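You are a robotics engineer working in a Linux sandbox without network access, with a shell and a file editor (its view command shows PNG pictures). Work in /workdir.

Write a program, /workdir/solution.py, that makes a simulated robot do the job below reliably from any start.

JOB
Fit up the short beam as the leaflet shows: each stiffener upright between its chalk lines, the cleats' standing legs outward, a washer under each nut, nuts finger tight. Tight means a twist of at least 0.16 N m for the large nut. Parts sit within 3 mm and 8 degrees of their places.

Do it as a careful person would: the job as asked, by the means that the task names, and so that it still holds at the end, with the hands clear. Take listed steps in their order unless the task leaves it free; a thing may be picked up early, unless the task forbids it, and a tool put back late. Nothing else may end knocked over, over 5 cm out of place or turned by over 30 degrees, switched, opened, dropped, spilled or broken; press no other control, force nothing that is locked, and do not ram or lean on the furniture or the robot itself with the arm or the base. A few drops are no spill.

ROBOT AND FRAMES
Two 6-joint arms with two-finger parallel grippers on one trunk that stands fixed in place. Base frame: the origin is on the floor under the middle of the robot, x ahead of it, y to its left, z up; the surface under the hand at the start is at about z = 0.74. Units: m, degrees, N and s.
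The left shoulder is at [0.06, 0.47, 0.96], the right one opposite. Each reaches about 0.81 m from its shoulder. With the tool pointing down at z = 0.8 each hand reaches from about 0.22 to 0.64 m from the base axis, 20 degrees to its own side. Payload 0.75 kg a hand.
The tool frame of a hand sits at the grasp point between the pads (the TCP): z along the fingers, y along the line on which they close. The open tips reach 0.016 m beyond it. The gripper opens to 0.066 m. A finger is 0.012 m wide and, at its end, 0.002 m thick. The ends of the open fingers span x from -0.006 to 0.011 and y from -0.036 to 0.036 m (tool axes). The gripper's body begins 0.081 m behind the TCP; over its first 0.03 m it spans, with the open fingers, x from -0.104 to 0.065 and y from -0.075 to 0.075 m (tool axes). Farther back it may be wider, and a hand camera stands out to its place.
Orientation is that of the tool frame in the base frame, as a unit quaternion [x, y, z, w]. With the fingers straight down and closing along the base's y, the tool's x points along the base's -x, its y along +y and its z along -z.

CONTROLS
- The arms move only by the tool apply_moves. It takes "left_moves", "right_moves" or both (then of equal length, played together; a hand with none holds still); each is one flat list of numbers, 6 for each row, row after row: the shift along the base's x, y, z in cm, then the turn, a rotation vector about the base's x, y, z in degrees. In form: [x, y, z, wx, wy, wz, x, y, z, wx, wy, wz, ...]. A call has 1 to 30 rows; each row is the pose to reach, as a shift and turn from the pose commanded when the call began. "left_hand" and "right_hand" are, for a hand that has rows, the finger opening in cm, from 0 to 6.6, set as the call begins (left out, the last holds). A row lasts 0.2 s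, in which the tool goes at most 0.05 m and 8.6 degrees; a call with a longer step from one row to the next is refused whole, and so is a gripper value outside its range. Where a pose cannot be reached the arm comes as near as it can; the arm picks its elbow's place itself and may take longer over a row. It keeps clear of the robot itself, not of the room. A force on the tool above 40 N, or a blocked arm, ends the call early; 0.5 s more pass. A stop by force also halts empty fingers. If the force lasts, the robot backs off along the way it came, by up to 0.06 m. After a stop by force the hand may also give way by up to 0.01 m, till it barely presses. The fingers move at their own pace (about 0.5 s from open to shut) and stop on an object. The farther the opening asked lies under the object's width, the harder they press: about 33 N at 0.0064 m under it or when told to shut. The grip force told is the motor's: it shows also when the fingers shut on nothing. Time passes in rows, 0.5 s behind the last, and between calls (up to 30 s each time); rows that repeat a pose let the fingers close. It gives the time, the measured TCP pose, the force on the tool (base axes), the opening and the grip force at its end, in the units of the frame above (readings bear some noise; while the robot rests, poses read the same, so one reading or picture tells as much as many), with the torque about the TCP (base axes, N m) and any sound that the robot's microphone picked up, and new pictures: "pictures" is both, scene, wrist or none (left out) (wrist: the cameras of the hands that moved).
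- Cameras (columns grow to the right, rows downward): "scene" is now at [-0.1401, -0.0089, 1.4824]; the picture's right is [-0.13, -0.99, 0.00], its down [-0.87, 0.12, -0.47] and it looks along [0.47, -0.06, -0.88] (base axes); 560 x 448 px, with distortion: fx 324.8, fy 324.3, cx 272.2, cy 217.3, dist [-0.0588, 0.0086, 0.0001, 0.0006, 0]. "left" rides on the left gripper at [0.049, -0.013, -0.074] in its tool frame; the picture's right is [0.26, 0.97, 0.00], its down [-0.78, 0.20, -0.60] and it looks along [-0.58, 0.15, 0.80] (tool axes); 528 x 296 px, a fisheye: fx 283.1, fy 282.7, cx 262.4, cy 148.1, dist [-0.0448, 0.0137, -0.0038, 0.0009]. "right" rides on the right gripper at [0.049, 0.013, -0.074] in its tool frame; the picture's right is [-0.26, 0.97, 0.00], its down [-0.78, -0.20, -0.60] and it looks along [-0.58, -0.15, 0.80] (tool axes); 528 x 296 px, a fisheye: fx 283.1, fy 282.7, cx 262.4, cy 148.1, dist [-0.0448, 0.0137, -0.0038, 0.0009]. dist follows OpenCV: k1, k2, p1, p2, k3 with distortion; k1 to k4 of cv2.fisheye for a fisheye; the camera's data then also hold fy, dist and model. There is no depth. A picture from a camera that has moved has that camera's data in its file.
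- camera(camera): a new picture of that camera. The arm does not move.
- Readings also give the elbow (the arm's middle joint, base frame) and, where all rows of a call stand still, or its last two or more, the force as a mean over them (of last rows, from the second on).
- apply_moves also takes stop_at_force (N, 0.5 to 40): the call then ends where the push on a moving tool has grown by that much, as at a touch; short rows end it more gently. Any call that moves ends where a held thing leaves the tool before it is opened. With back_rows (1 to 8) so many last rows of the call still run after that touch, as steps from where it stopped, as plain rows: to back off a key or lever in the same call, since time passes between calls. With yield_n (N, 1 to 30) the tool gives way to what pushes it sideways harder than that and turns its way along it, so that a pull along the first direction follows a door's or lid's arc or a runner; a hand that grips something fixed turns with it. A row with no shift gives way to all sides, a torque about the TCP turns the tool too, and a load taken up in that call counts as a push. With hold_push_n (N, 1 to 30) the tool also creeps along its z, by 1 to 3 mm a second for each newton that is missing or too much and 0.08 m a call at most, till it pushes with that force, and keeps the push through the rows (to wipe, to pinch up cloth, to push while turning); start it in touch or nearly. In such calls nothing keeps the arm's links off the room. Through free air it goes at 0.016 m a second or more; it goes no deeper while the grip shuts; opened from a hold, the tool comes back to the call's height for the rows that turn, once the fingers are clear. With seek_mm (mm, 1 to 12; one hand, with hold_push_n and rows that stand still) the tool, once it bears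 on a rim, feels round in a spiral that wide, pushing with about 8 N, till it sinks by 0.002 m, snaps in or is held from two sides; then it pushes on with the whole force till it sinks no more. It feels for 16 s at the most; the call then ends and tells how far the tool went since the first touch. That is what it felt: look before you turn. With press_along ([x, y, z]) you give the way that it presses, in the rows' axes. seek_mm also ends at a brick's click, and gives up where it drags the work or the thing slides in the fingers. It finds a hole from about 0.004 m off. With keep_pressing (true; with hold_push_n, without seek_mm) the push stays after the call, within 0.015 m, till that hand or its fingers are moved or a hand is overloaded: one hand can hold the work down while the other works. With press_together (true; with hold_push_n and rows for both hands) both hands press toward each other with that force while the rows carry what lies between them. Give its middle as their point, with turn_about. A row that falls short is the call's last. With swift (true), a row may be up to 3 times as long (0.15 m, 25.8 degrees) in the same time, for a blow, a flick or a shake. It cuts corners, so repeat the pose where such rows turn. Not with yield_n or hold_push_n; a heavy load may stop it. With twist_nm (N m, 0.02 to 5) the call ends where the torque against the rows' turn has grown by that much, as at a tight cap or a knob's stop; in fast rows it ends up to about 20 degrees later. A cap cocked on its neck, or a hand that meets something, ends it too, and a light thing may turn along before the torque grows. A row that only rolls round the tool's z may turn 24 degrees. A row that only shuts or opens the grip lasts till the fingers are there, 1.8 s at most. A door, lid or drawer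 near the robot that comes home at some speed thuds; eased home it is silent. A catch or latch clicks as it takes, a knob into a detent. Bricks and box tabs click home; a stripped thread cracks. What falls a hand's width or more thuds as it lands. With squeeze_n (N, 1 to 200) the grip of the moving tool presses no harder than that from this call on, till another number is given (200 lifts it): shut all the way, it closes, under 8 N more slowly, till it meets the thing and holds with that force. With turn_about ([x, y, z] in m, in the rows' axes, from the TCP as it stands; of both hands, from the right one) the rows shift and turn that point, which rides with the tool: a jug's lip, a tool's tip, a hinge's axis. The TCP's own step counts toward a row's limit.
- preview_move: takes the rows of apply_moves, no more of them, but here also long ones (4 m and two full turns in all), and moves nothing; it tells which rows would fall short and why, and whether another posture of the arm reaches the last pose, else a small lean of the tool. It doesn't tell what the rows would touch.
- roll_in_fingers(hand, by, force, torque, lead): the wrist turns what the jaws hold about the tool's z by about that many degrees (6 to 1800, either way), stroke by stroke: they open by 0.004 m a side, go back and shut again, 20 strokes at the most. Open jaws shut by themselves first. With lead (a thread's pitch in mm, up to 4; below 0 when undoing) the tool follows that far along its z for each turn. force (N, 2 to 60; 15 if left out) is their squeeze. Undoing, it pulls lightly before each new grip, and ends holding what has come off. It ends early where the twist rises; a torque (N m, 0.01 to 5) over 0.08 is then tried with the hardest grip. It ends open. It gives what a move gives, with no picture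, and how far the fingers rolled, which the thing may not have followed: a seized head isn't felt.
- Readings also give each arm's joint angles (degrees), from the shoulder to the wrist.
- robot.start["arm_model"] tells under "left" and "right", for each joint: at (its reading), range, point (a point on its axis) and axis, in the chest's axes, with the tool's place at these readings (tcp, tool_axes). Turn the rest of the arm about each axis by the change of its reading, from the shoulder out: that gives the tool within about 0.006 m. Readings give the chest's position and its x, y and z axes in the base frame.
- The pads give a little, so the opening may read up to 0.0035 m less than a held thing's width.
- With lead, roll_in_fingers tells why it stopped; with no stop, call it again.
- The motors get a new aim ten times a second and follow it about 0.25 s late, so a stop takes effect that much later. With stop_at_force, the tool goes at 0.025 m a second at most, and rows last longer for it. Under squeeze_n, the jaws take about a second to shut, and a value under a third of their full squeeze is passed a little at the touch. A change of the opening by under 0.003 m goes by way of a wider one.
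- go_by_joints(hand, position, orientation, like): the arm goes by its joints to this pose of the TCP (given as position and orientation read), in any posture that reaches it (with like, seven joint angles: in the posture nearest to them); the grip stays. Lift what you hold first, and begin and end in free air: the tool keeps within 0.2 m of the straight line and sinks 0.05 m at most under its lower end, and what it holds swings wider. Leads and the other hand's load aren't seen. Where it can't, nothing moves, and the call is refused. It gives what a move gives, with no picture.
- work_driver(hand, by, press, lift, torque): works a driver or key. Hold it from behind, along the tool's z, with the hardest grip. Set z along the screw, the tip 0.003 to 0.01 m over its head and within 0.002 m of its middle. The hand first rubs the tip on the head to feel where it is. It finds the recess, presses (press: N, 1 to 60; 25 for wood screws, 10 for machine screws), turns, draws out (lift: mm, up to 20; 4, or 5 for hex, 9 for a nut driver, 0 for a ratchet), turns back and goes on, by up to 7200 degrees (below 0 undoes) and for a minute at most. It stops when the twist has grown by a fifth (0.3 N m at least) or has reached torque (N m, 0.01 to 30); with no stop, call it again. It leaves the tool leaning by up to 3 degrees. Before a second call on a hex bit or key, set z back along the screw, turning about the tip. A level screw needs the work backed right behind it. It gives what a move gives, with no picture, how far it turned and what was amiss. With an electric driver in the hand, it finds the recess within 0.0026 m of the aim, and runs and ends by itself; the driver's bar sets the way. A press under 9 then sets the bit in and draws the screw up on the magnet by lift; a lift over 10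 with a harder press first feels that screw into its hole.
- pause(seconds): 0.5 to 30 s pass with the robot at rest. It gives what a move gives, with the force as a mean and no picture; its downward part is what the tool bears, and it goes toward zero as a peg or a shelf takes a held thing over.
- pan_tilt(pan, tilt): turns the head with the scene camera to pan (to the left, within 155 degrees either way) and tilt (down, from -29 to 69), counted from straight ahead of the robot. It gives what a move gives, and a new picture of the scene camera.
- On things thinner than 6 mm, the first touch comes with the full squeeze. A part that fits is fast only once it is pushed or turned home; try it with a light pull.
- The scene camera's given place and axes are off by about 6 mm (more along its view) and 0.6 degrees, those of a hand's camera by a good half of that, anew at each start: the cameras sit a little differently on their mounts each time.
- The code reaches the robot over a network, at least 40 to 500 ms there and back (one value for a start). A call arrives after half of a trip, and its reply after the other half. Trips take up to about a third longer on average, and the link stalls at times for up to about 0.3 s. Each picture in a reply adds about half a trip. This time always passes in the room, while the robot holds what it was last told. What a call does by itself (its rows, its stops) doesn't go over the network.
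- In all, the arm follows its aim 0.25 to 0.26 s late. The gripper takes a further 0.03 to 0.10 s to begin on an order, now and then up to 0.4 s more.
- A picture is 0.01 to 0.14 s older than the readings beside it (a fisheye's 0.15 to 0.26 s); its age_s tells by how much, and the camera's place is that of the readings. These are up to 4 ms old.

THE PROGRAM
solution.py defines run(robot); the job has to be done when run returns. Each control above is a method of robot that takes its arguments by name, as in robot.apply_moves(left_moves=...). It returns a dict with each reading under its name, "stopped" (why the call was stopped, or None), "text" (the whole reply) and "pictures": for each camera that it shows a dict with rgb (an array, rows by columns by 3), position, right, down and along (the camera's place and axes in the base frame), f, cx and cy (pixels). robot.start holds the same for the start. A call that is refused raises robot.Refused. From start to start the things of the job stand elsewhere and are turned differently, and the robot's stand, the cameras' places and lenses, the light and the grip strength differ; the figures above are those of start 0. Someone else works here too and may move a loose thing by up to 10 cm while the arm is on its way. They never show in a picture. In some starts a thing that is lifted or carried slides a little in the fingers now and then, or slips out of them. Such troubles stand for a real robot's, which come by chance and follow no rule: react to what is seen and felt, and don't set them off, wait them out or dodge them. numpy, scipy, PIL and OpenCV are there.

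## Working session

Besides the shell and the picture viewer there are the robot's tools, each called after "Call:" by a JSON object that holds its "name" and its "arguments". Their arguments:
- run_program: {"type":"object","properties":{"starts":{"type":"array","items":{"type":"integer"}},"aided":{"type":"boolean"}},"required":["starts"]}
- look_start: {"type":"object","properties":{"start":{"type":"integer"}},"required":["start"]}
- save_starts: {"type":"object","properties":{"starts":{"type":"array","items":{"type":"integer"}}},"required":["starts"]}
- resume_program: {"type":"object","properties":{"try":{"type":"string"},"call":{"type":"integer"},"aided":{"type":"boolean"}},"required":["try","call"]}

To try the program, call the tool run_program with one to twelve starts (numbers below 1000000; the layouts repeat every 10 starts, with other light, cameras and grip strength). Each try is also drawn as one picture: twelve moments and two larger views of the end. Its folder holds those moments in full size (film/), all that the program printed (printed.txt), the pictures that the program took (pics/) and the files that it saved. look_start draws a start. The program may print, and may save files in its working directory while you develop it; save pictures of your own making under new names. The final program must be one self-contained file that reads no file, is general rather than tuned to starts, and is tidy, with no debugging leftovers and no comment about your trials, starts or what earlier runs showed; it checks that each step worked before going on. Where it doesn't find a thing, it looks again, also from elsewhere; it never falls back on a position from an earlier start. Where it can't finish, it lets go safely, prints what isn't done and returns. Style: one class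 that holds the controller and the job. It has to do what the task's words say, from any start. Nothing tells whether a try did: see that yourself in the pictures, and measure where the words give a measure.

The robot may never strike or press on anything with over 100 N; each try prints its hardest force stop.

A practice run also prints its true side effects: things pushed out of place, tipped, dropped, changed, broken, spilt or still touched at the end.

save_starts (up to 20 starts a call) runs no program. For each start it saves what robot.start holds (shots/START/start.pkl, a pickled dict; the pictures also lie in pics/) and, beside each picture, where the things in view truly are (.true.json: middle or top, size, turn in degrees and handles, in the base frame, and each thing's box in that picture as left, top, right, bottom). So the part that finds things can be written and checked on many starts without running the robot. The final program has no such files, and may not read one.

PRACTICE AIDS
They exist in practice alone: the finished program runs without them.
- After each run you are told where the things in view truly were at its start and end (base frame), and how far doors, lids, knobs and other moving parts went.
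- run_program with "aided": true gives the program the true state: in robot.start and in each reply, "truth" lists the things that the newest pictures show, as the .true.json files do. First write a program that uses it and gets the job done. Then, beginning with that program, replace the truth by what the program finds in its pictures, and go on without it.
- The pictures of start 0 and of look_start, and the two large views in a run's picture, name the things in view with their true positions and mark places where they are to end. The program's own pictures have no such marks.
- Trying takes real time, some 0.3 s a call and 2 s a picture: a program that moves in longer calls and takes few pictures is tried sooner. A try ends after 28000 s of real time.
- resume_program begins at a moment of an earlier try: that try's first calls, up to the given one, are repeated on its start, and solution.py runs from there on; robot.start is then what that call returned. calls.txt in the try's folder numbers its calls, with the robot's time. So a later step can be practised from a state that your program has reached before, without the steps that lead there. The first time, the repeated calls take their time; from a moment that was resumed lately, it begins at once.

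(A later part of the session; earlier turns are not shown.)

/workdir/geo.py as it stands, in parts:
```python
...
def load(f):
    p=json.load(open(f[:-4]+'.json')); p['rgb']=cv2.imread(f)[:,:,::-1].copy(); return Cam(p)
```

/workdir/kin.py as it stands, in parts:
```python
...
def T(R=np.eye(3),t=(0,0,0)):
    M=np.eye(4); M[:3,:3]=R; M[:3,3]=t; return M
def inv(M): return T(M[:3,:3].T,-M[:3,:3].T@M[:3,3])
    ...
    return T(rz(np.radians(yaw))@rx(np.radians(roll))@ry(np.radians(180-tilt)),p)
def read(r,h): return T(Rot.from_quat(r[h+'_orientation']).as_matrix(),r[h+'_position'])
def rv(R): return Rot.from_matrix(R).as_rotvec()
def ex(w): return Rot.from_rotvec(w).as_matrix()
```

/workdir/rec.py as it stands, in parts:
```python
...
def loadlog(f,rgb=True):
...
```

View /workdir/v/a.png

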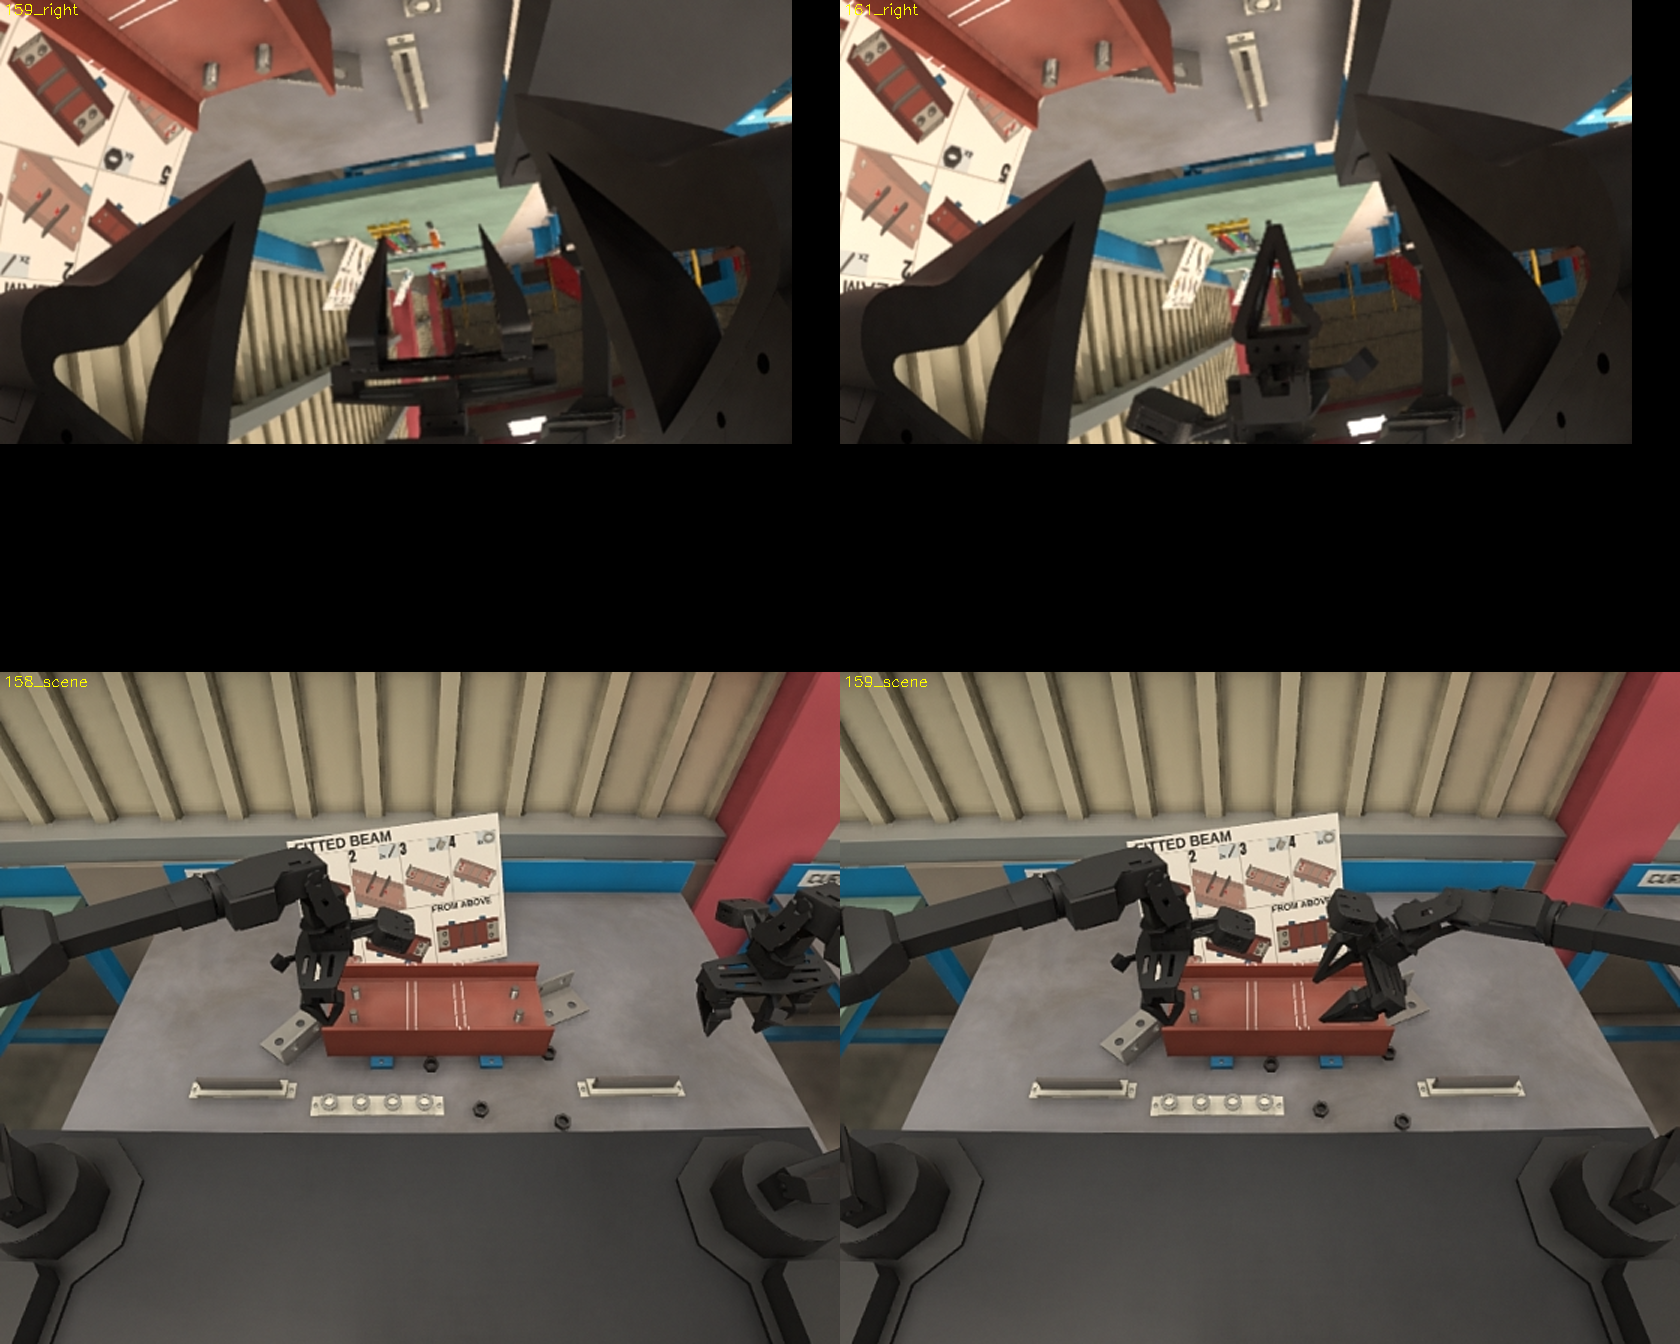

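```bash
cd /workdir; cat > vis.py <<'E'
import numpy as np, cv2
from scipy.spatial import ConvexHull
from kin import *
def skew(v): return np.array([[0,-v[2],v[1]],[v[2],0,-v[0]],[-v[1],v[0],0]])
def twist(x): return T(ex(x[3:]),x[:3])
def untwist(M): return np.r_[M[:3,3],rv(M[:3,:3])]
def adjoint(M):
    R=M[:3,:3]; return np.block([[R,skew(M[:3,3])@R],[np.zeros((3,3)),R]])
def carry(M,P): return np.asarray(P,float)@M[:3,:3].T+M[:3,3]
class Picture:
    def __init__(s,p):
        u,_,v=np.linalg.svd(np.array([p['right'],p['down'],p['along']],float).T)
        s.pose=T(u@v,p['position']); s.f=np.array([p['f'],p.get('fy',p['f'])]); s.c=np.array([p['cx'],p['cy']])
        s.k=np.array(p['dist'],float); s.fish=p['model']=='fisheye'
        s.rgb=p['rgb']; s.img=cv2.GaussianBlur(s.rgb.astype(np.float32),(0,0),0.6); s.h,s.w=s.rgb.shape[:2]
        s.free=np.ones((s.h,s.w),np.uint8)
    def project(s,X):
        X=np.atleast_2d(X); k=s.k
        if s.fish:
            r=np.hypot(X[:,0],X[:,1])+1e-12; a=np.arctan2(r,X[:,2]); b=np.minimum(a*a,2.5)
            return X[:,:2]*(a*(1+b*(k[0]+b*(k[1]+b*(k[2]+b*k[3]))))/r)[:,None]*s.f+s.c
        x,y=(X[:,:2]/np.maximum(X[:,2:],1e-3)).T; r=np.minimum(x*x+y*y,3); g=1+r*(k[0]+r*(k[1]+r*k[4]))
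        return np.c_[x*g+2*k[2]*x*y+k[3]*(r+2*x*x),y*g+k[2]*(r+2*y*y)+2*k[3]*x*y]*s.f+s.c
    def rays(s,uv):
        uv=np.atleast_2d(uv).astype(float)[:,None]; K=np.array([[s.f[0],0,s.c[0]],[0,s.f[1],s.c[1]],[0,0,1]])
        n=(cv2.fisheye.undistortPoints if s.fish else cv2.undistortPoints)(uv,K,s.k)[:,0]
        d=np.c_[n,np.ones(len(n))]; return d/np.linalg.norm(d,axis=1)[:,None]
    def at(s,uv,img=None):
        uv=uv.astype(np.float32); return cv2.remap(s.img if img is None else img,uv[...,0],uv[...,1],cv2.INTER_LINEAR,borderMode=cv2.BORDER_REPLICATE)
    def clear(s,uv,m=2):
        ok=(uv[...,0]>m)&(uv[...,0]<s.w-1-m)&(uv[...,1]>m)&(uv[...,1]<s.h-1-m); i=np.where(ok[...,None],uv+0.5,0).astype(int)
        return ok&(s.free[i[...,1],i[...,0]]>0)
class Shape:
    def __init__(s): s.P=np.zeros((0,3)); s.D=np.zeros((0,3)); s.K=np.zeros(0,int); s.W=np.zeros(0); s.solids=[]; s.posts=[]; s.tag=[]
    def add(s,P,D,kind=0,w=1.0,tag=''):
        s.P=np.r_[s.P,P]; s.D=np.r_[s.D,D]; s.K=np.r_[s.K,np.full(len(P),kind)]; s.W=np.r_[s.W,np.full(len(P),w)]; s.tag+= [tag]*len(P)
    def line(s,a,b,step=0.003,n=None,**kw):
        a,b=np.array(a,float),np.array(b,float); n=n or max(2,int(np.linalg.norm(b-a)/step))
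        s.add(a+np.outer((np.arange(n)+0.5)/n,b-a),np.tile((b-a)/n,(n,1)),**kw)
    def loop(s,pts,**kw):
        for a,b in zip(pts,list(pts[1:])+[pts[0]]): s.line(a,b,**kw)
    def ring(s,c,r,n=24,axes=(0,1),**kw):
        a=(np.arange(n)+0.5)*2*np.pi/n; u,v=np.eye(3)[list(axes)]
        s.add(np.array(c)+r*(np.outer(np.cos(a),u)+np.outer(np.sin(a),v)),r*2*np.pi/n*(np.outer(-np.sin(a),u)+np.outer(np.cos(a),v)),**kw)
    def solid(s,pts):
        E=ConvexHull(pts).equations; s.solids.append(E[np.unique(np.round(E,6),axis=0,return_index=True)[1]])
    def box(s,lo,hi): s.solid([[x,y,z] for x in (lo[0],hi[0]) for y in (lo[1],hi[1]) for z in (lo[2],hi[2])])
    def post(s,c,r,z0,z1,sides=True):
        a=np.arange(16)*np.pi/8; s.solid([[c[0]+r*np.cos(t),c[1]+r*np.sin(t),z] for t in a for z in (z0,z1)])
        if sides: s.posts.append((np.array([c[0],c[1],z0]),np.array([0,0,z1-z0]),r))
    def join(s,o,M=np.eye(4),w=1.0):
        if w:
            s.P=np.r_[s.P,carry(M,o.P)]; s.D=np.r_[s.D,o.D@M[:3,:3].T]; s.K=np.r_[s.K,o.K]; s.W=np.r_[s.W,o.W*w]; s.tag+=o.tag
            s.posts+=[(carry(M,c),M[:3,:3]@d,r) for c,d,r in o.posts]
        s.solids+=[E@inv(M) for E in o.solids]; return s
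    def hides(s,eye,P,slack=0.0003):
        hid=np.zeros(len(P),bool); d=P-eye
        for E in s.solids:
            a=E[:,:3]@eye+E[:,3]+slack; b=d@E[:,:3].T; t=-a/np.where(np.abs(b)<1e-12,1e-12,b)
            hid|=np.maximum(np.where(b<0,t,0).max(1),0)<np.minimum(np.where(b>=0,t,1).min(1),1)
        return hid
    def edges(s,eye):
        P,D,K,W=[s.P],[s.D],[s.K],[s.W]
        for c,d,r in s.posts:
            z=d/np.linalg.norm(d); v=eye-c; v=v-z*(v@z); L=np.linalg.norm(v)
            if L<1.5*r: continue
            v/=L; t=(np.arange(8)+0.5)/8
            for sg in (-1,1):
                P.append(c+r*(v*r/L+sg*np.cross(z,v)*np.sqrt(1-(r/L)**2))+np.outer(t,d)); D.append(np.tile(d/8,(8,1))); K.append(np.zeros(8,int)); W.append(np.ones(8))
        return np.vstack(P),np.vstack(D),np.concatenate(K),np.concatenate(W)
def visible(pic,shape,M,others=None):
    eye=inv(M)[:3,3]; P,D,K,W=shape.edges(eye); X=carry(M,P); ok=(X[:,2]>0.01)&pic.clear(pic.project(X)); idx=np.flatnonzero(ok)
    if len(idx):
        idx=idx[~shape.hides(eye,P[idx])]
        if others is not None and len(idx): idx=idx[~others.hides(np.zeros(3),X[idx],-0.001)]
    return P[idx],D[idx],K[idx],W[idx],idx
def linearise(pic,M,P,D):
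    X=carry(M,P); uv=pic.project(X)
    A=np.stack([(pic.project(X+1e-5*M[:3,i])-uv)/1e-5 for i in range(3)],2)
    t=np.einsum('nij,nj->ni',A,D); L=np.linalg.norm(t,axis=1)+1e-9; n=np.c_[-t[:,1],t[:,0]]/L[:,None]
    a=np.einsum('ni,nij->nj',n,A); return uv,n,L,np.c_[a,np.cross(P,a)]
def profiles(pic,uv,n,K,reach):
    o=np.arange(-reach-2,reach+3.0); t=np.c_[n[:,1],-n[:,0]]; q=uv[:,None]+o[None,:,None]*n[:,None]
    v=sum(pic.at(q+k*t[:,None]) for k in (-1.2,0,1.2))/3
    g=np.sqrt((((v[:,3:-1]-v[:,1:-3])/2)**2).mean(2)); b=v[...,1:].mean(2)
    ridge=np.maximum(b[:,2:-2]-np.maximum(b[:,:-4],b[:,4:]),0)*0+np.maximum(2*b[:,2:-2]-b[:,:-4]-b[:,4:],0)/4
    return np.where((K==1)[:,None],ridge,g),pic.clear(q[:,2:-2],0)
def peaks(g,ok,floor):
    a,b,c=g[:,:-2],g[:,1:-1],g[:,2:]; top=(b>a)&(b>=c)&(b>floor)&ok[:,1:-1]
    pos=np.arange(b.shape[1])-(b.shape[1]-1)/2+np.where(top,0.5*(a-c)/np.minimum(a-2*b+c,-1e-6),0)
    return pos,np.where(top,b,0)
def refine(pic,shape,M0,B,u=None,others=None,steps=(8,4,3,3),floor=1.5,full=False):
    u=np.zeros(B.shape[1]) if u is None else u.copy()
    for reach in steps:
        M=M0@twist(B@u); P,D,K,W,idx=visible(pic,shape,M,others)
        if len(P)<6: return None
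        uv,n,L,J=linearise(pic,M,P,D); W=W*np.minimum(L/5,1); pos,h=peaks(*profiles(pic,uv,n,K,reach+1),floor)
        A=J@B; du=np.zeros_like(u); sure=np.minimum(h/10,1)**0.7; i=np.arange(len(P))
        for s in np.geomspace(max(reach/2,1),max(reach/6,0.6),5):
            e=pos-(A@du)[:,None]; like=sure/(1+(e/s)**2)**2; j=like.argmax(1); w=W*like[i,j]/max(s,0.7)**2
            du=np.linalg.solve((A.T*w)@A+np.eye(len(u)),A.T@(w*pos[i,j])-u)
        u+=du
    e=pos[i,j]-A@du; hit=(np.abs(e)<1.2)&(h[i,j]>0)
    out=dict(M=M0@twist(B@u),u=u,info=(J.T*w)@J,share=(W*hit).sum()/W.sum(),score=(W*sure[i,j]*np.exp(-0.5*(e/0.8)**2)).sum(),size=W.sum())
    if full: out.update(P=P,idx=idx,n=n,obs=uv+n*pos[i,j][:,None],w=w,e=e,hit=hit,uv=uv)
    return out
def search(pic,shape,M0,B,others=None,tries=4,draws=3000,span=2.5):
    P,D,K,W,_=visible(pic,shape,M0,others)
    if len(P)<6: return None
    uv,n,L,J=linearise(pic,M0,P,D); W=W*np.minimum(L/5,1); A=J@B
    _,S,V=np.linalg.svd(A*np.sqrt(W/W.sum())[:,None],full_matrices=False)
    reach=int(np.clip(span*np.sqrt((A*A).sum(1)).max(),4,60)); g,ok=profiles(pic,uv,n,K,reach)
    pos,h=peaks(g,ok,1.5); g=np.minimum(h/10,1)**0.7; g=np.where(ok[:,1:-1],cv2.GaussianBlur(g.astype(np.float32),(9,1),1.3)*3.2,0.15)
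    rng=np.random.default_rng(0); U=rng.normal(size=(draws,len(S)))*np.where(S>1,1.1,0)@V; U[0]=0
    def value(U):
        k=np.clip(np.rint(U@A.T+(g.shape[1]-1)/2),0,g.shape[1]-1).astype(int); return g[np.arange(len(P)),k]@W-0.5*(U*U).sum(1)
    for px in (4,2,1):
        U=U[np.argsort(-value(U))[:60]]; U=np.r_[U,np.repeat(U,25,0)+rng.normal(size=(1500,len(S)))*np.minimum(px/2/np.maximum(S,1e-9),0.5)@V]
    U=U[np.argsort(-value(U))]; best=None
    for _ in range(tries):
        f=refine(pic,shape,M0,B,U[0],others,steps=(5,3,3))
        if f: 
            f['value']=f['score']-0.5*f['u']@f['u']
            if best is None or f['value']>best['value']: best=f
        U=U[np.sqrt((((U-U[0])@A.T)**2)@W/W.sum())>2.5]
        if not len(U): break
    return best
def draw(pic,items,s=2):
    im=cv2.resize(pic.rgb[:,:,::-1],None,fx=s,fy=s,interpolation=cv2.INTER_CUBIC).copy()
    for shape,M,col in items:
        P=visible(pic,shape,M)[0]
        if len(P):
            for p in pic.project(carry(M,P)): cv2.circle(im,tuple(np.rint(((p+0.5)*s-0.5)*16).astype(int).tolist()),14,col,-1,cv2.LINE_AA,4)
    return im
BEAM=dict(L=0.2,W=0.08,H=0.08,I=0.074,Z=0.043,F=0.006,sx=0.028,sy=0.15,st=0.073,sr=0.007,c=0.045,cg=0.0075,cx=0.11,cy=0.1,cw=0.02,ch=0.01)
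def beam_shape(d=BEAM):
    s=Shape(); L,W,H,I,Z,F=[d[k] for k in 'LWHIZF']
    s.box([-I,-L,H-Z],[I,L,Z]); s.box([-1,-1,-0.1],[1,1,0])
    for a in (-1,1):
        s.box([a*I,-L,0],[a*W,L,H]); s.solid([[a*x,y,z] for x,z in ((I,Z),(I-F,Z),(I,Z+F)) for y in (-L,L)])
        s.line([a*W,-L,H],[a*W,L,H],n=100,tag='out'); s.line([a*I,-L,H],[a*I,L,H],n=100,tag='in'); s.line([a*W,-L,0],[a*W,L,0],n=100,w=0.5,tag='foot')
        s.line([a*I,-L,Z+F],[a*I,L,Z+F],n=100,w=0.5,tag='fillet')
        s.line([-0.066,a*L,Z],[0.066,a*L,Z],n=44,tag='end')
        for b in (-1,1):
            s.line([a*W,b*L,0],[a*W,b*L,H],n=26,tag='vout'); s.line([a*I,b*L,Z+F],[a*I,b*L,H],n=10,tag='vin')
            s.line([-0.06,a*d['c']+b*d['cg'],Z],[0.06,a*d['c']+b*d['cg'],Z],n=40,kind=1,tag='chalk')
            c=[a*d['sx'],b*d['sy']]; s.ring(c+[d['st']],d['sr'],w=2,tag='stud'); s.post(c,0.008,Z,d['st']-0.001)
            x,y,w,h=a*d['cx'],b*d['cy'],d['cw'],d['ch']; s.box([a*W,y-w,0],[x,y+w,h])
            for p,q in (([a*W,y-w,h],[x,y-w,h]),([x,y-w,h],[x,y+w,h]),([a*W,y+w,h],[x,y+w,h])): s.line(p,q,n=10,w=0.5,tag='clamp')
    return s
def darkmask(pic):
    m=(pic.img.max(2)<62)&(pic.img[...,0]-pic.img[...,1]<22); m=cv2.morphologyEx(m.astype(np.uint8),cv2.MORPH_OPEN,np.ones((3,3))); m[-1]=1
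    lab=cv2.connectedComponents(m)[1]; pic.free=1-cv2.dilate((lab==lab[-1,0]).astype(np.uint8),np.ones((9,9)))
E
cat > cal1.py <<'E'
from vis import *; from rec import loadlog; import pickle,time
np.set_printoptions(precision=2,suppress=True,linewidth=200)
beam=beam_shape(); out=[]; ims=[]
for run,bp in (('004_start0',[0.45,-0.05,0.74]),('004_start8',[0.6,0,0.74])):
    L=loadlog(f'runs/{run}/log.pkl'); Wb=T(t=bp)
    for i,(n,kw,r) in enumerate(L):
        if n!='note' or kw['tag']!='cal' or not L[i-1][2]['pictures']: continue
        h=kw['h']; r=L[i-1][2]; pic=Picture(r['pictures'][h]); darkmask(pic); tool=read(r,h)
        M0=inv(pic.pose)@Wb; B=adjoint(inv(Wb)@tool)@np.diag([0.006]*3+[0.04]*3)
        t=time.time(); f=search(pic,beam,M0,B,tries=6)
        if f is None: continue
        f=refine(pic,beam,M0,B,f['u'],full=True,steps=(3,3))
        true=Wb@inv(f['M'])@inv(pic.pose)@tool; e=untwist(inv(tool)@true)
        print(run[-1],i,h[0],'%.2f %3d'%(f['share'],f['size']),(true[:3,3]-tool[:3,3])*1000,np.degrees(e[3:]),'%.1f'%(time.time()-t))
        out.append((run,h,r,f,kw['cmd'])); ims.append(draw(pic,[(beam,f['M'],(0,255,0))],1))
pickle.dump(out,open('cal1.pkl','wb'))
cv2.imwrite('v/a.png',np.vstack([np.hstack(ims[i:i+12:4]) for i in (0,12,24,36)]))
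E
python3 cal1.py | awk 'NR%3==0'
```

```text
0 14 l 0.78 275 [  4.94   3.84 -13.22] [ 0.07  2.82 -0.33] 0.1
0 20 l 0.65 401 [  5.38   5.09 -15.31] [-0.29  2.57 -1.3 ] 0.2
0 26 l 0.73 339 [  4.38   0.2  -11.97] [ 1.41 -1.68 -0.85] 0.1
0 32 l 0.70 367 [  6.72   0.95 -12.77] [ 2.   -1.53 -0.71] 0.1
0 38 l 0.59 343 [  6.45   0.43 -11.69] [ 2.4   0.86 -1.49] 0.1
0 44 l 0.68 234 [  5.21   0.5  -13.06] [ 2.08  0.35 -1.9 ] 0.1
0 50 l 0.67 250 [  0.04   3.64 -16.04] [ 1.18 -0.58 -1.24] 0.1
0 56 l 0.63 162 [-2.12  1.47 -1.32] [ 1.5   2.78 -0.84] 0.1
0 62 l 0.68 178 [ 6.11  2.88 -9.54] [ 1.85  3.45 -1.4 ] 0.1
0 68 l 0.81 184 [  4.51  -1.61 -11.75] [-0.03 -1.87 -1.77] 0.1
0 194 r 0.63 241 [16.29  3.11 -2.56] [ 1.47  1.   -3.33] 0.1
0 200 r 0.81 336 [  8.23   1.17 -13.93] [ 0.42 -3.88 -2.29] 0.1
0 206 r 0.74 223 [ 7.73  4.01 -6.13] [-0.76 -3.23 -2.5 ] 0.1
0 212 r 0.71 221 [ 11.34   2.81 -13.19] [ 2.01 -2.81 -2.96] 0.1
0 218 r 0.73 218 [  5.3    5.87 -10.74] [ 2.97  0.55 -3.25] 0.1
0 224 r 0.65 213 [  9.77   6.44 -11.15] [ 1.44 -2.67 -3.32] 0.1
0 230 r 0.83 365 [ 3.82  3.2  -9.19] [ 2.26  2.67 -2.63] 0.3
0 236 r 0.83 216 [  4.64   4.16 -10.08] [ 2.29  2.76 -2.52] 0.1
0 242 r 0.71 343 [  8.08   5.67 -11.34] [ 2.43 -1.72 -3.57] 0.2
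0 248 r 0.82 260 [  6.88   5.09 -11.11] [ 3.28 -0.64 -3.12] 0.1
8 14 l 0.63  63 [-0.36  5.12 -9.21] [-0.75  0.17 -6.14] 0.1
8 20 l 0.68  88 [ 4.59  4.77 -8.81] [-0.56  1.86 -4.58] 0.1
8 26 l 0.72 192 [  5.49   3.35 -12.03] [ 0.92  1.17 -5.77] 0.1
8 32 l 0.59 143 [  6.83   4.14 -11.55] [ 0.38  1.86 -5.34] 0.1
8 38 l 0.73 271 [  6.38   5.42 -10.37] [ 0.05  1.8  -5.3 ] 0.1
8 44 l 0.55 192 [ 4.38  2.49 -7.3 ] [ 1.41  2.27 -5.32] 0.1
8 50 l 0.55 207 [  6.2    4.15 -11.02] [ 0.51  1.94 -5.15] 0.1
8 56 l 0.66 251 [  5.1    2.45 -11.72] [ 1.62  0.48 -5.87] 0.1
8 62 l 0.69 125 [  6.43   4.46 -11.6 ] [-1.86  1.04 -5.13] 0.1
8 68 l 0.74 113 [ 1.08 -0.74 -5.17] [ 1.27  0.16 -4.92] 0.1
```

View /workdir/v/a.png

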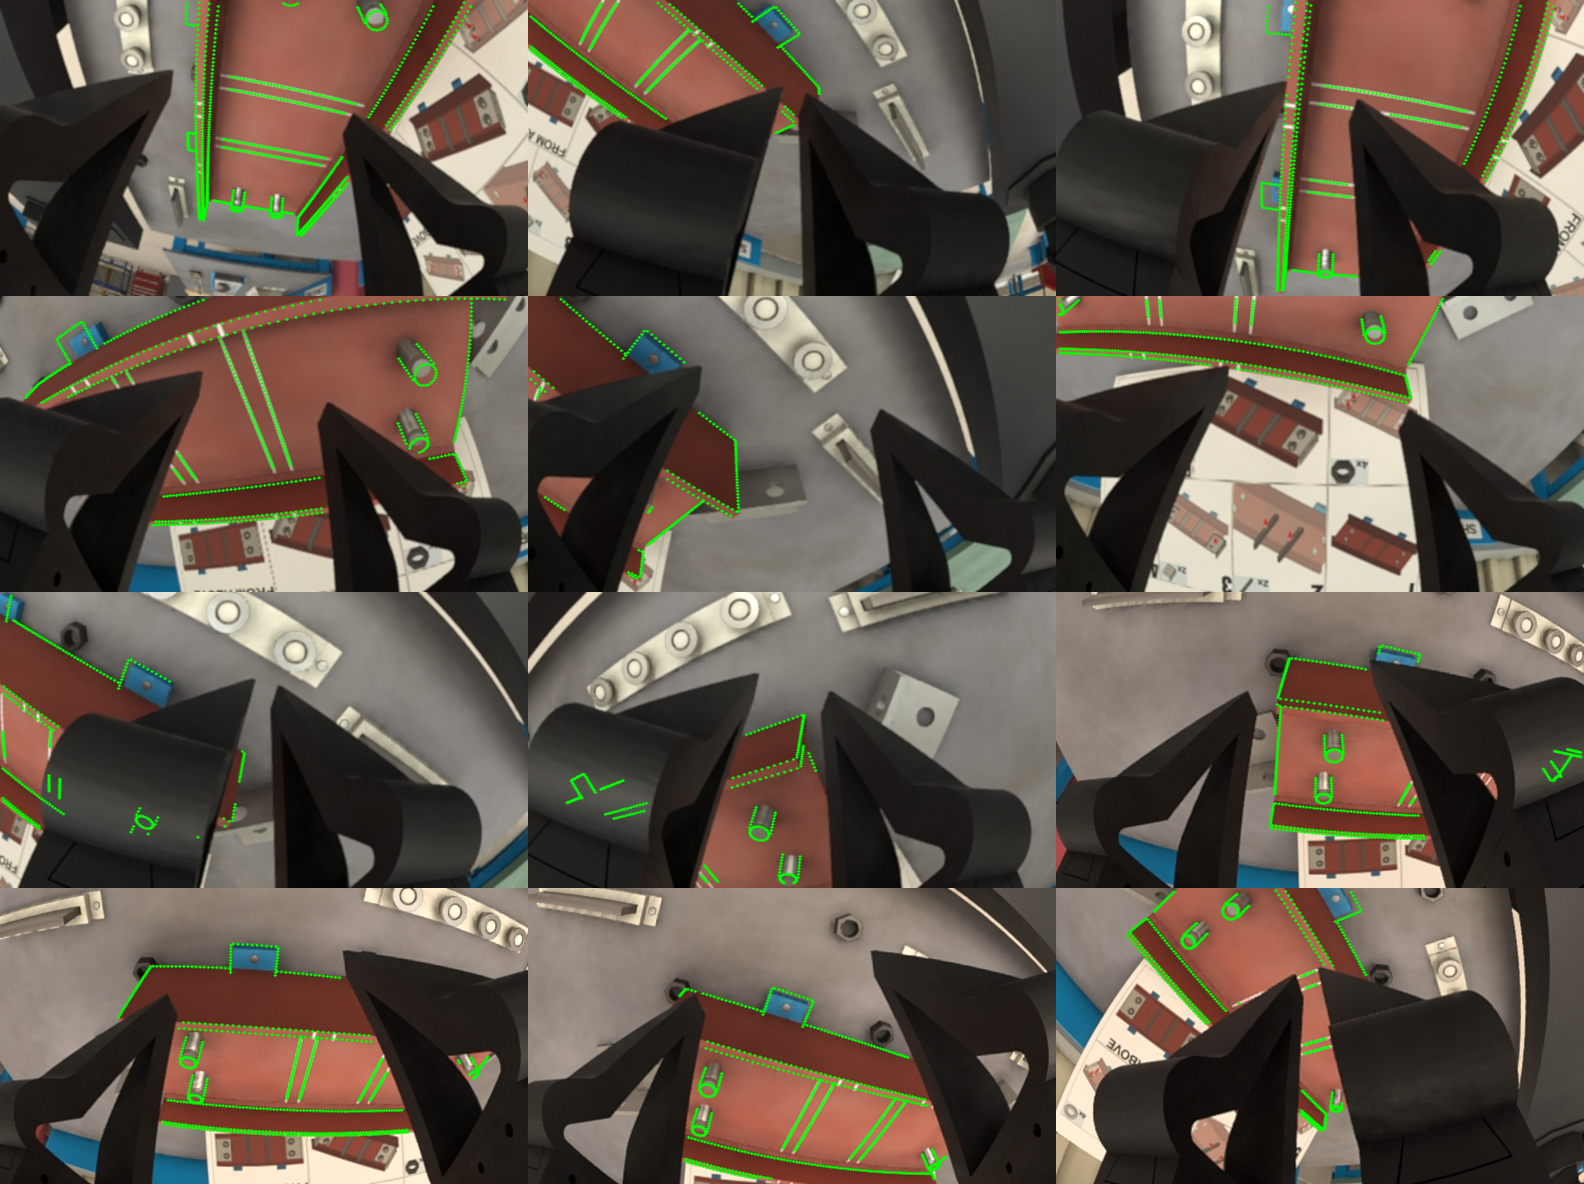

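```bash
cd /workdir; cat > ba.py <<'E'
from vis import *
def adjust(make,d,keys,obs,rounds=(7,5,4,3,3,2),verbose=True):
    """obs: list of dict(pic,M0,B,u,others). refines dims d[keys]."""
    d=dict(d)
    for reach in rounds:
        s=make(d); alt=[make({**d,k:d[k]+1e-5}) for k in keys]; H=np.eye(len(keys))/0.003**2; g=np.zeros(len(keys)); sh=[]
        for o in obs:
            f=refine(o['pic'],s,o['M0'],o['B'],o['u'],o.get('others'),steps=(3,reach),full=True)
            if f is None: continue
            o['u']=f['u']; o['f']=f; M=f['M']; eye=inv(M)[:3,3]; P,D,K,W=s.edges(eye); i=f['idx']
            uv,n,L,J=linearise(o['pic'],M,P[i],D[i]); e=((f['obs']-uv)*n).sum(1)
            Jd=np.array([(J[:,:3]*(a.edges(eye)[0][i]-P[i])).sum(1)/1e-5 for a in alt]).T
            w=f['w']; A=J@o['B']; Q=np.linalg.inv((A.T*w)@A+np.eye(A.shape[1])); C=(Jd.T*w)@A
            H+=(Jd.T*w)@Jd-C@Q@C.T; g+=Jd.T@(w*e)-C@Q@(A.T@(w*e)-o['u']); sh.append(f['share'])
        dd=np.linalg.solve(H,g)*1.3
        for k,x in zip(keys,dd): d[k]+=x
    if verbose: print('share %.3f'%np.mean(sh),{k:round(float(d[k])*1000,2) for k in keys})
    return d
E
cat > cal2.py <<'E'
from ba import *; import pickle
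out=pickle.load(open('cal1.pkl','rb')); obs=[]
for run,h,r,f,cmd in out:
    pic=Picture(r['pictures'][h]); darkmask(pic); Wb=T(t=[0.45,-0.05,0.74] if run[-1]=='0' else [0.6,0,0.74])
    if f['size']>120: obs.append(dict(pic=pic,M0=inv(pic.pose)@Wb,B=adjoint(inv(Wb)@read(r,h))@np.diag([0.01]*3+[0.04]*3),u=f['u']*np.array([.6]*3+[1]*3)))
d=dict(BEAM,st=0.069,cx=0.106)
for i in range(4): d=adjust(beam_shape,d,[k for k in d if k!='L'],obs)
s=beam_shape(d)
import collections; st=collections.defaultdict(list)
for o in obs:
    f=o['f']
    for i,e,w,hit in zip(f['idx'],f['e'],f['w'],f['hit']): st[s.tag[i] if i<len(s.tag) else 'post'].append((hit,e))
for k,v in st.items(): v=np.array(v); print(k,len(v),'%.2f %.2f'%(v[:,0].mean(),v[v[:,0]>0,1].std()))
cv2.imwrite('v/a.png',np.vstack([draw(o['pic'],[(s,o['f']['M'],(0,255,0))],2.5) for o in obs[10:45:30]]))
E
python3 cal2.py
```

```text
share 0.871 {'W': 79.79, 'H': 81.6, 'I': 72.82, 'Z': 43.88, 'F': 4.46, 'sx': 28.01, 'sy': 150.08, 'st': 68.29, 'sr': 5.92, 'c': 45.03, 'cg': 7.5, 'cx': 105.23, 'cy': 100.04, 'cw': 20.34, 'ch': 8.54}
share 0.873 {'W': 79.79, 'H': 81.64, 'I': 72.82, 'Z': 43.93, 'F': 4.45, 'sx': 28.01, 'sy': 150.07, 'st': 68.33, 'sr': 5.92, 'c': 45.03, 'cg': 7.5, 'cx': 103.39, 'cy': 100.1, 'cw': 20.2, 'ch': 4.85}
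share 0.889 {'W': 79.79, 'H': 81.43, 'I': 72.82, 'Z': 43.72, 'F': 4.45, 'sx': 28.01, 'sy': 150.07, 'st': 68.13, 'sr': 5.92, 'c': 45.02, 'cg': 7.5, 'cx': 100.42, 'cy': 100.06, 'cw': 19.92, 'ch': -0.6}
share 0.889 {'W': 79.79, 'H': 81.43, 'I': 72.82, 'Z': 43.73, 'F': 4.45, 'sx': 28.01, 'sy': 150.07, 'st': 68.13, 'sr': 5.92, 'c': 45.02, 'cg': 7.5, 'cx': 100.42, 'cy': 100.06, 'cw': 19.92, 'ch': -0.6}
out 6722 0.88 0.30
in 6872 0.88 0.33
fillet 5227 0.88 0.21
end 2700 0.95 0.25
vin 846 0.83 0.46
chalk 5821 0.96 0.08
stud 3766 0.83 0.34
post 2535 0.72 0.37
vout 1696 0.87 0.36
foot 2975 0.94 0.19
```

View /workdir/v/a.png

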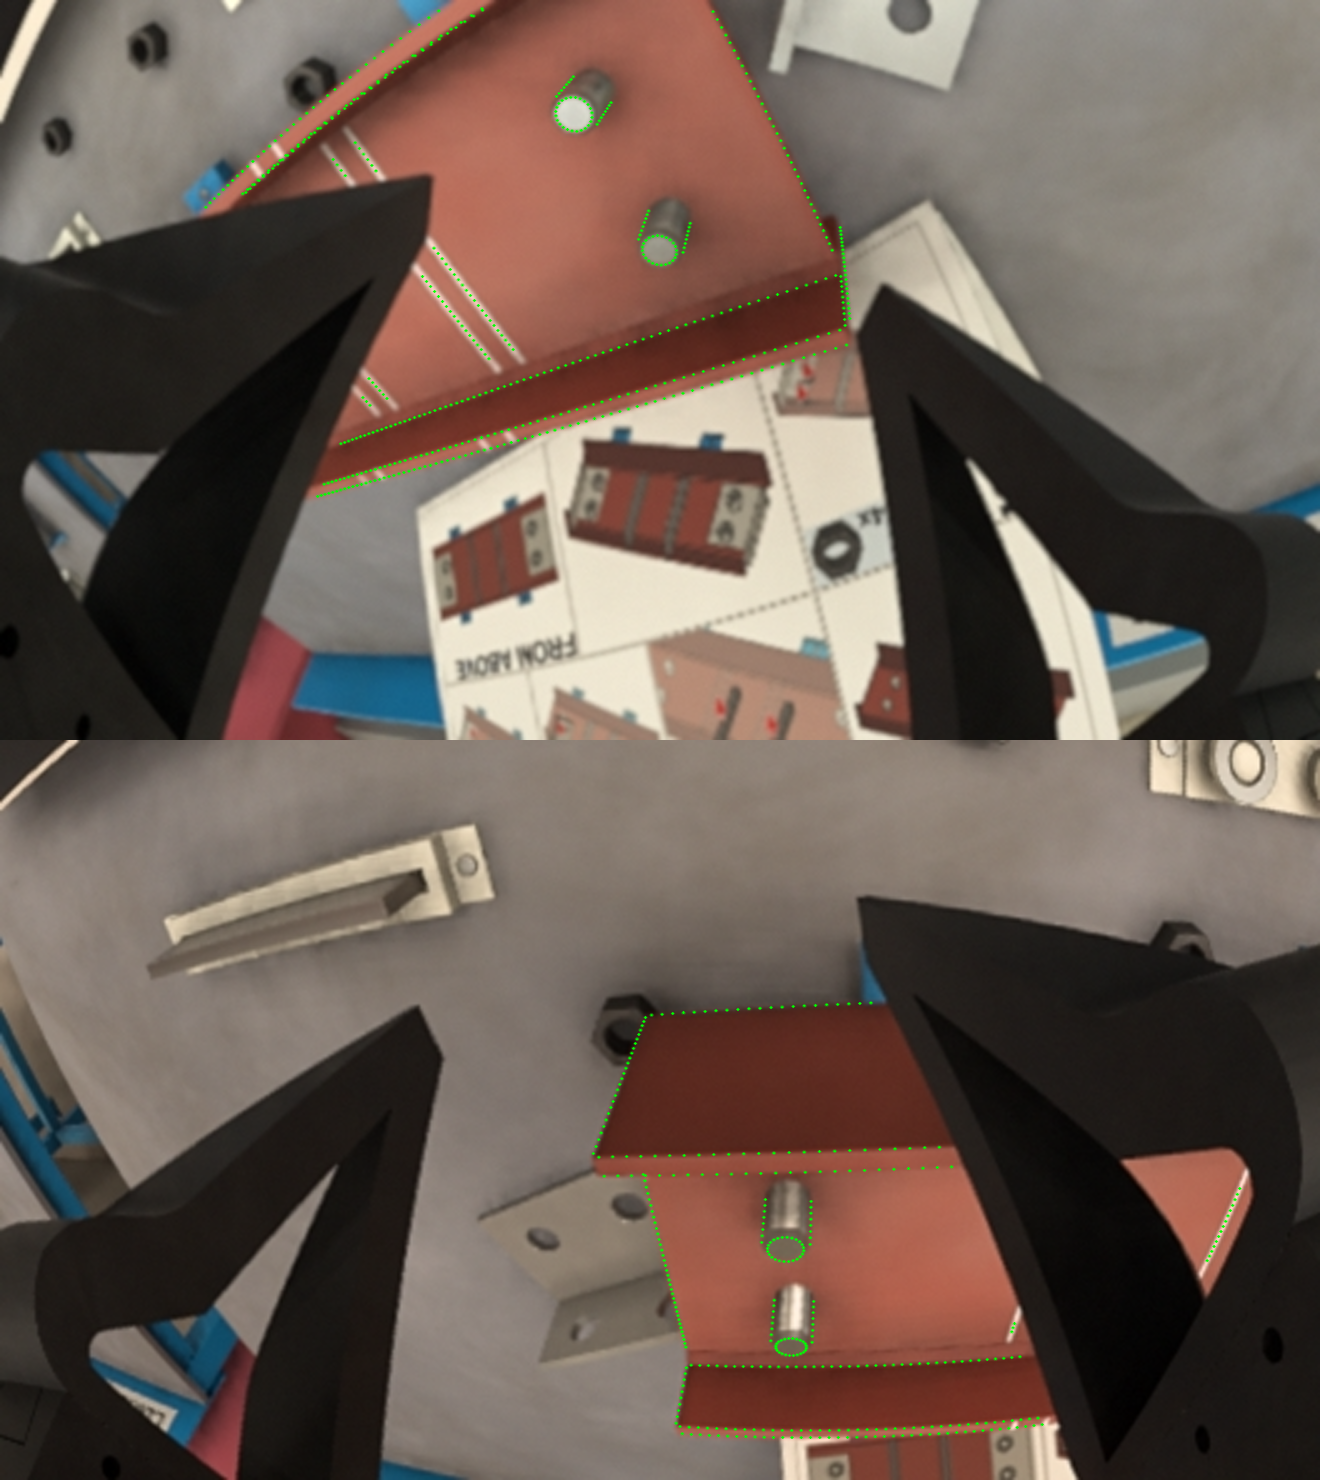

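```bash
cd /workdir; sed -i "s/^BEAM=.*/BEAM=dict(L=0.2,W=0.08,H=0.082,I=0.0726,Z=0.0435,F=0.005,sx=0.028,sy=0.15,st=0.0685,sr=0.006,pr=0.0078,c=0.045,cg=0.0075,cx=0.106,cy=0.1,cw=0.02,ch=0.01)/; s/s.post(c,0.008,Z,d\['st'\]-0.001)/s.post(c,d['pr'],Z,d['st']-0.002)/" vis.py
cat > cal3.py <<'E'
from ba import *; import pickle
out=pickle.load(open('cal1.pkl','rb')); obs=[]
for run,h,r,f,cmd in out:
    pic=Picture(r['pictures'][h]); darkmask(pic); Wb=T(t=[0.45,-0.05,0.74] if run[-1]=='0' else [0.6,0,0.74])
    o=dict(pic=pic,M0=inv(pic.pose)@Wb,B=adjoint(inv(Wb)@read(r,h))@np.diag([0.01]*3+[0.04]*3),u=f['u']*np.array([.6]*3+[1]*3),run=run,h=h,r=r,Wb=Wb,cmd=cmd)
    f=search(pic,beam_shape(),o['M0'],o['B'],tries=6); o['u']=f['u']; obs.append(o)
d=adjust(beam_shape,BEAM,['F','st','sr','pr','cx','cw','ch'],obs,rounds=(4,3,3,3,3,3))
pickle.dump([dict(run=o['run'],h=o['h'],r={k:v for k,v in o['r'].items() if k!='pictures'},cam=o['pic'].pose,Wb=o['Wb'],cmd=o['cmd'],f=o['f']) for o in obs],open('cal3.pkl','wb'))
E
python3 cal3.py
cat > cal4.py <<'E'
from vis import *; import pickle
from scipy.optimize import least_squares
np.set_printoptions(precision=2,suppress=True,linewidth=200)
O=pickle.load(open('cal3.pkl','rb'))
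def torque(h,q):
    M,p,a=fk(h,q,1); w=p[3]
    pts=[(1,(p[1]+p[2])/2,0.8),(2,p[2]+(w-p[2])*0.45,0.35),(3,p[2]+(w-p[2])*0.9,0.4),(5,M[:3,3]-M[:3,2]*0.125,0.6)]
    return np.array([sum(a[j]@np.cross(c-p[j],[0,0,-9.81*m]) for k,c,m in pts if k>=j) for j in range(6)])
for run,h in (('004_start0','left'),('004_start0','right'),('004_start8','left')):
    D=[o for o in O if o['run']==run and o['h']==h and o['f']['share']>0.75]
    mount=np.mean([inv(read(o['r'],h))@o['cam'] for o in D],0); u,_,v=np.linalg.svd(mount[:3,:3]); mount[:3,:3]=u@v
    for o in D:
        o['q']=qof(h,o['r'][h+'_joint angles']); o['tool']=o['cam']@inv(mount); o['tau']=torque(h,o['q']); o['e']=o['q']-ik(h,o['cmd'])
        M,p,a=fk(h,o['q'],1); o['J']=np.r_[np.cross(a,o['tool'][:3,3]-p).T,a.T]
        I=o['f']['info']; A=adjoint(inv(o['Wb'])@o['tool']); I=A.T@I@A*0.3; o['S']=np.linalg.cholesky(np.linalg.inv(np.linalg.inv(I+np.eye(6)*100)+np.diag([3e-4]*3+[1e-3]*3)**2)).T
    def res(x,mode,raw=False):
        R=[]
        for o in D:
            dq=x[:6]+(x[12:18]*o['tau'] if mode>0 else 0)+(x[18:24]*(o['e']-np.radians([0,1.4,.45,0,0,0])) if mode>1 else 0)
            M=fk(h,o['q']+dq)@inv(fk(h,o['q']))@o['tool']; M[:3,3]+=x[24:27]*(mode>2)
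            true=o['Wb']@inv(o['f']['M'])@inv(mount@twist(x[6:12])); e=untwist(inv(M)@true)
            R.append(np.r_[M[:3,:3]@e[:3],M[:3,:3]@e[3:]] if raw else o['S']@e)
        return np.array(R) if raw else np.r_[np.concatenate(R),x[:6]/0.05,x[6:9]/0.003,x[9:12]/0.006,x[12:18]/0.05,x[18:24]/1,x[24:27]/0.02]
    print(run,h,len(D))
    for mode in range(4):
        s=least_squares(res,np.zeros(27),args=(mode,),loss='soft_l1'); x=s.x; R=res(x,mode,1)
        print(mode,'%.0f'%s.cost,'mad',np.median(np.abs(R),0)*1.48*([1000]*3+[57.3]*3),'off',np.degrees(x[:6]),'cam',x[6:9]*1000,np.degrees(x[9:12]),'\n     sag',np.degrees(x[12:18]),x[18:24],x[24:]*1000)
E
python3 cal4.py
```

```text
share 0.875 {'F': 5.33, 'st': 68.41, 'sr': 5.92, 'pr': 8.09, 'cx': 103.73, 'cw': 20.33, 'ch': 5.71}
004_start0 left 28
0 124 mad [0.92 0.8  0.92 0.12 0.14 0.21] off [ 1.42  0.84 -0.2  -2.61 -0.5   0.61] cam [ 1.26 -0.85  5.15] [0.23 0.07 0.04] 
     sag [0. 0. 0. 0. 0. 0.] [0. 0. 0. 0. 0. 0.] [0. 0. 0.]
1 89 mad [0.75 0.73 0.82 0.18 0.17 0.15] off [ 1.45  1.35 -0.75 -2.63 -0.13  0.65] cam [ 1.19 -2.17  6.28] [0.07 0.09 0.02] 
     sag [-0.   -0.07  0.06  1.68  1.76  0.  ] [0. 0. 0. 0. 0. 0.] [0. 0. 0.]
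2 87 mad [0.79 0.63 0.79 0.18 0.16 0.14] off [ 1.45  1.4  -0.93 -2.63 -0.11  0.66] cam [ 1.19 -2.17  6.28] [0.07 0.1  0.03] 
     sag [ 0.   -0.08  0.11  1.71  1.92  0.  ] [-0.05 -0.03 -0.06 -0.03 -0.01  0.15] [0. 0. 0.]
3 37 mad [0.37 0.39 0.91 0.15 0.15 0.12] off [ 0.86 -0.12  0.01 -2.72  0.24  0.15] cam [0.58 0.41 1.84] [0.15 0.17 0.08] 
     sag [ 0.    0.01 -0.04 -0.16 -0.06  0.  ] [-0.04 -0.02 -0.03  0.06 -0.02  0.04] [  6.49   1.83 -11.06]
004_start0 right 27
0 100 mad [0.65 0.8  1.1  0.1  0.1  0.15] off [ 0.89  1.31 -0.48 -3.05 -1.11 -0.73] cam [2.76 0.44 4.81] [-0.12 -0.27 -0.28] 
     sag [0. 0. 0. 0. 0. 0.] [0. 0. 0. 0. 0. 0.] [0. 0. 0.]
1 60 mad [0.38 0.75 0.47 0.12 0.18 0.15] off [ 0.87  1.95 -0.79 -3.05 -0.97 -0.79] cam [2.78 0.05 4.89] [-0.21 -0.27 -0.23] 
     sag [-0.   -0.11  0.05  1.16  1.82  0.  ] [0. 0. 0. 0. 0. 0.] [0. 0. 0.]
2 51 mad [0.39 0.76 0.41 0.12 0.2  0.15] off [ 0.87  2.08 -0.99 -3.08 -1.06 -0.77] cam [2.75 0.34 4.36] [-0.23 -0.26 -0.22] 
     sag [-0.   -0.12  0.13  0.94  1.47  0.  ] [ 0.28 -0.   -0.05  0.16 -0.09  0.08] [0. 0. 0.]
3 21 mad [0.3  0.35 0.51 0.11 0.12 0.12] off [ 0.97  0.25 -0.14 -3.05 -0.4  -0.78] cam [3.13 3.32 0.14] [-0.15 -0.31 -0.25] 
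     sag [-0.   -0.   -0.01  0.04 -0.43 -0.  ] [ 0.12 -0.   -0.03  0.1   0.01  0.12] [  3.72   1.59 -11.83]
004_start8 left 28
0 147 mad [0.97 1.26 1.6  0.35 0.18 0.19] off [ 1.04  1.49 -1.22 -1.51  1.12 -3.86] cam [-0.82  1.68  3.16] [ 0.11 -0.08 -0.19] 
     sag [0. 0. 0. 0. 0. 0.] [0. 0. 0. 0. 0. 0.] [0. 0. 0.]
1 97 mad [0.74 1.2  1.4  0.34 0.18 0.16] off [ 1.04  2.49 -1.07 -1.51  1.23 -3.9 ] cam [-0.64  1.14  3.61] [ 0.12 -0.12 -0.17] 
     sag [ 0.   -0.13 -0.12  0.07  2.14  0.  ] [0. 0. 0. 0. 0. 0.] [0. 0. 0.]
2 95 mad [0.72 1.38 1.38 0.34 0.18 0.15] off [ 1.04  2.6  -1.33 -1.5   1.2  -3.91] cam [-0.6   1.23  3.48] [ 0.12 -0.12 -0.18] 
     sag [ 0.   -0.15 -0.03  0.13  1.85  0.  ] [ 0.13 -0.01 -0.    0.02  0.09  0.19] [0. 0. 0.]
3 51 mad [0.51 0.82 1.14 0.29 0.23 0.16] off [ 0.68 -0.24  0.22 -1.51  1.7  -4.25] cam [-0.79  1.49  0.5 ] [ 0.04 -0.13 -0.15] 
     sag [-0.    0.02 -0.14  0.44  0.12 -0.  ] [-0.03  0.01 -0.02  0.06  0.03  0.04] [  7.82  -0.4  -11.42]
```

```bash
cd /workdir; python3 - <<'E'
import cv2,numpy as np
from rec import loadlog
L=loadlog('runs/004_start0/log.pkl')
ims=[]
for w in (0.066,0.025):
    A=[r['pictures']['left']['rgb'] for n,k,r in L if r and 'left' in r['pictures'] and abs(r['left_grip_width']-w)<0.001]
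    m=np.percentile(np.array(A,float),60,axis=0); print(len(A))
    m=(np.clip(m/130,0,1)**0.7*255).astype(np.uint8)
    im=cv2.resize(m[40:,:,::-1],None,fx=3,fy=3,interpolation=cv2.INTER_CUBIC); ims.append(im)
cv2.imwrite('v/a.png',np.vstack(ims))
E
```

```text
16
6
```

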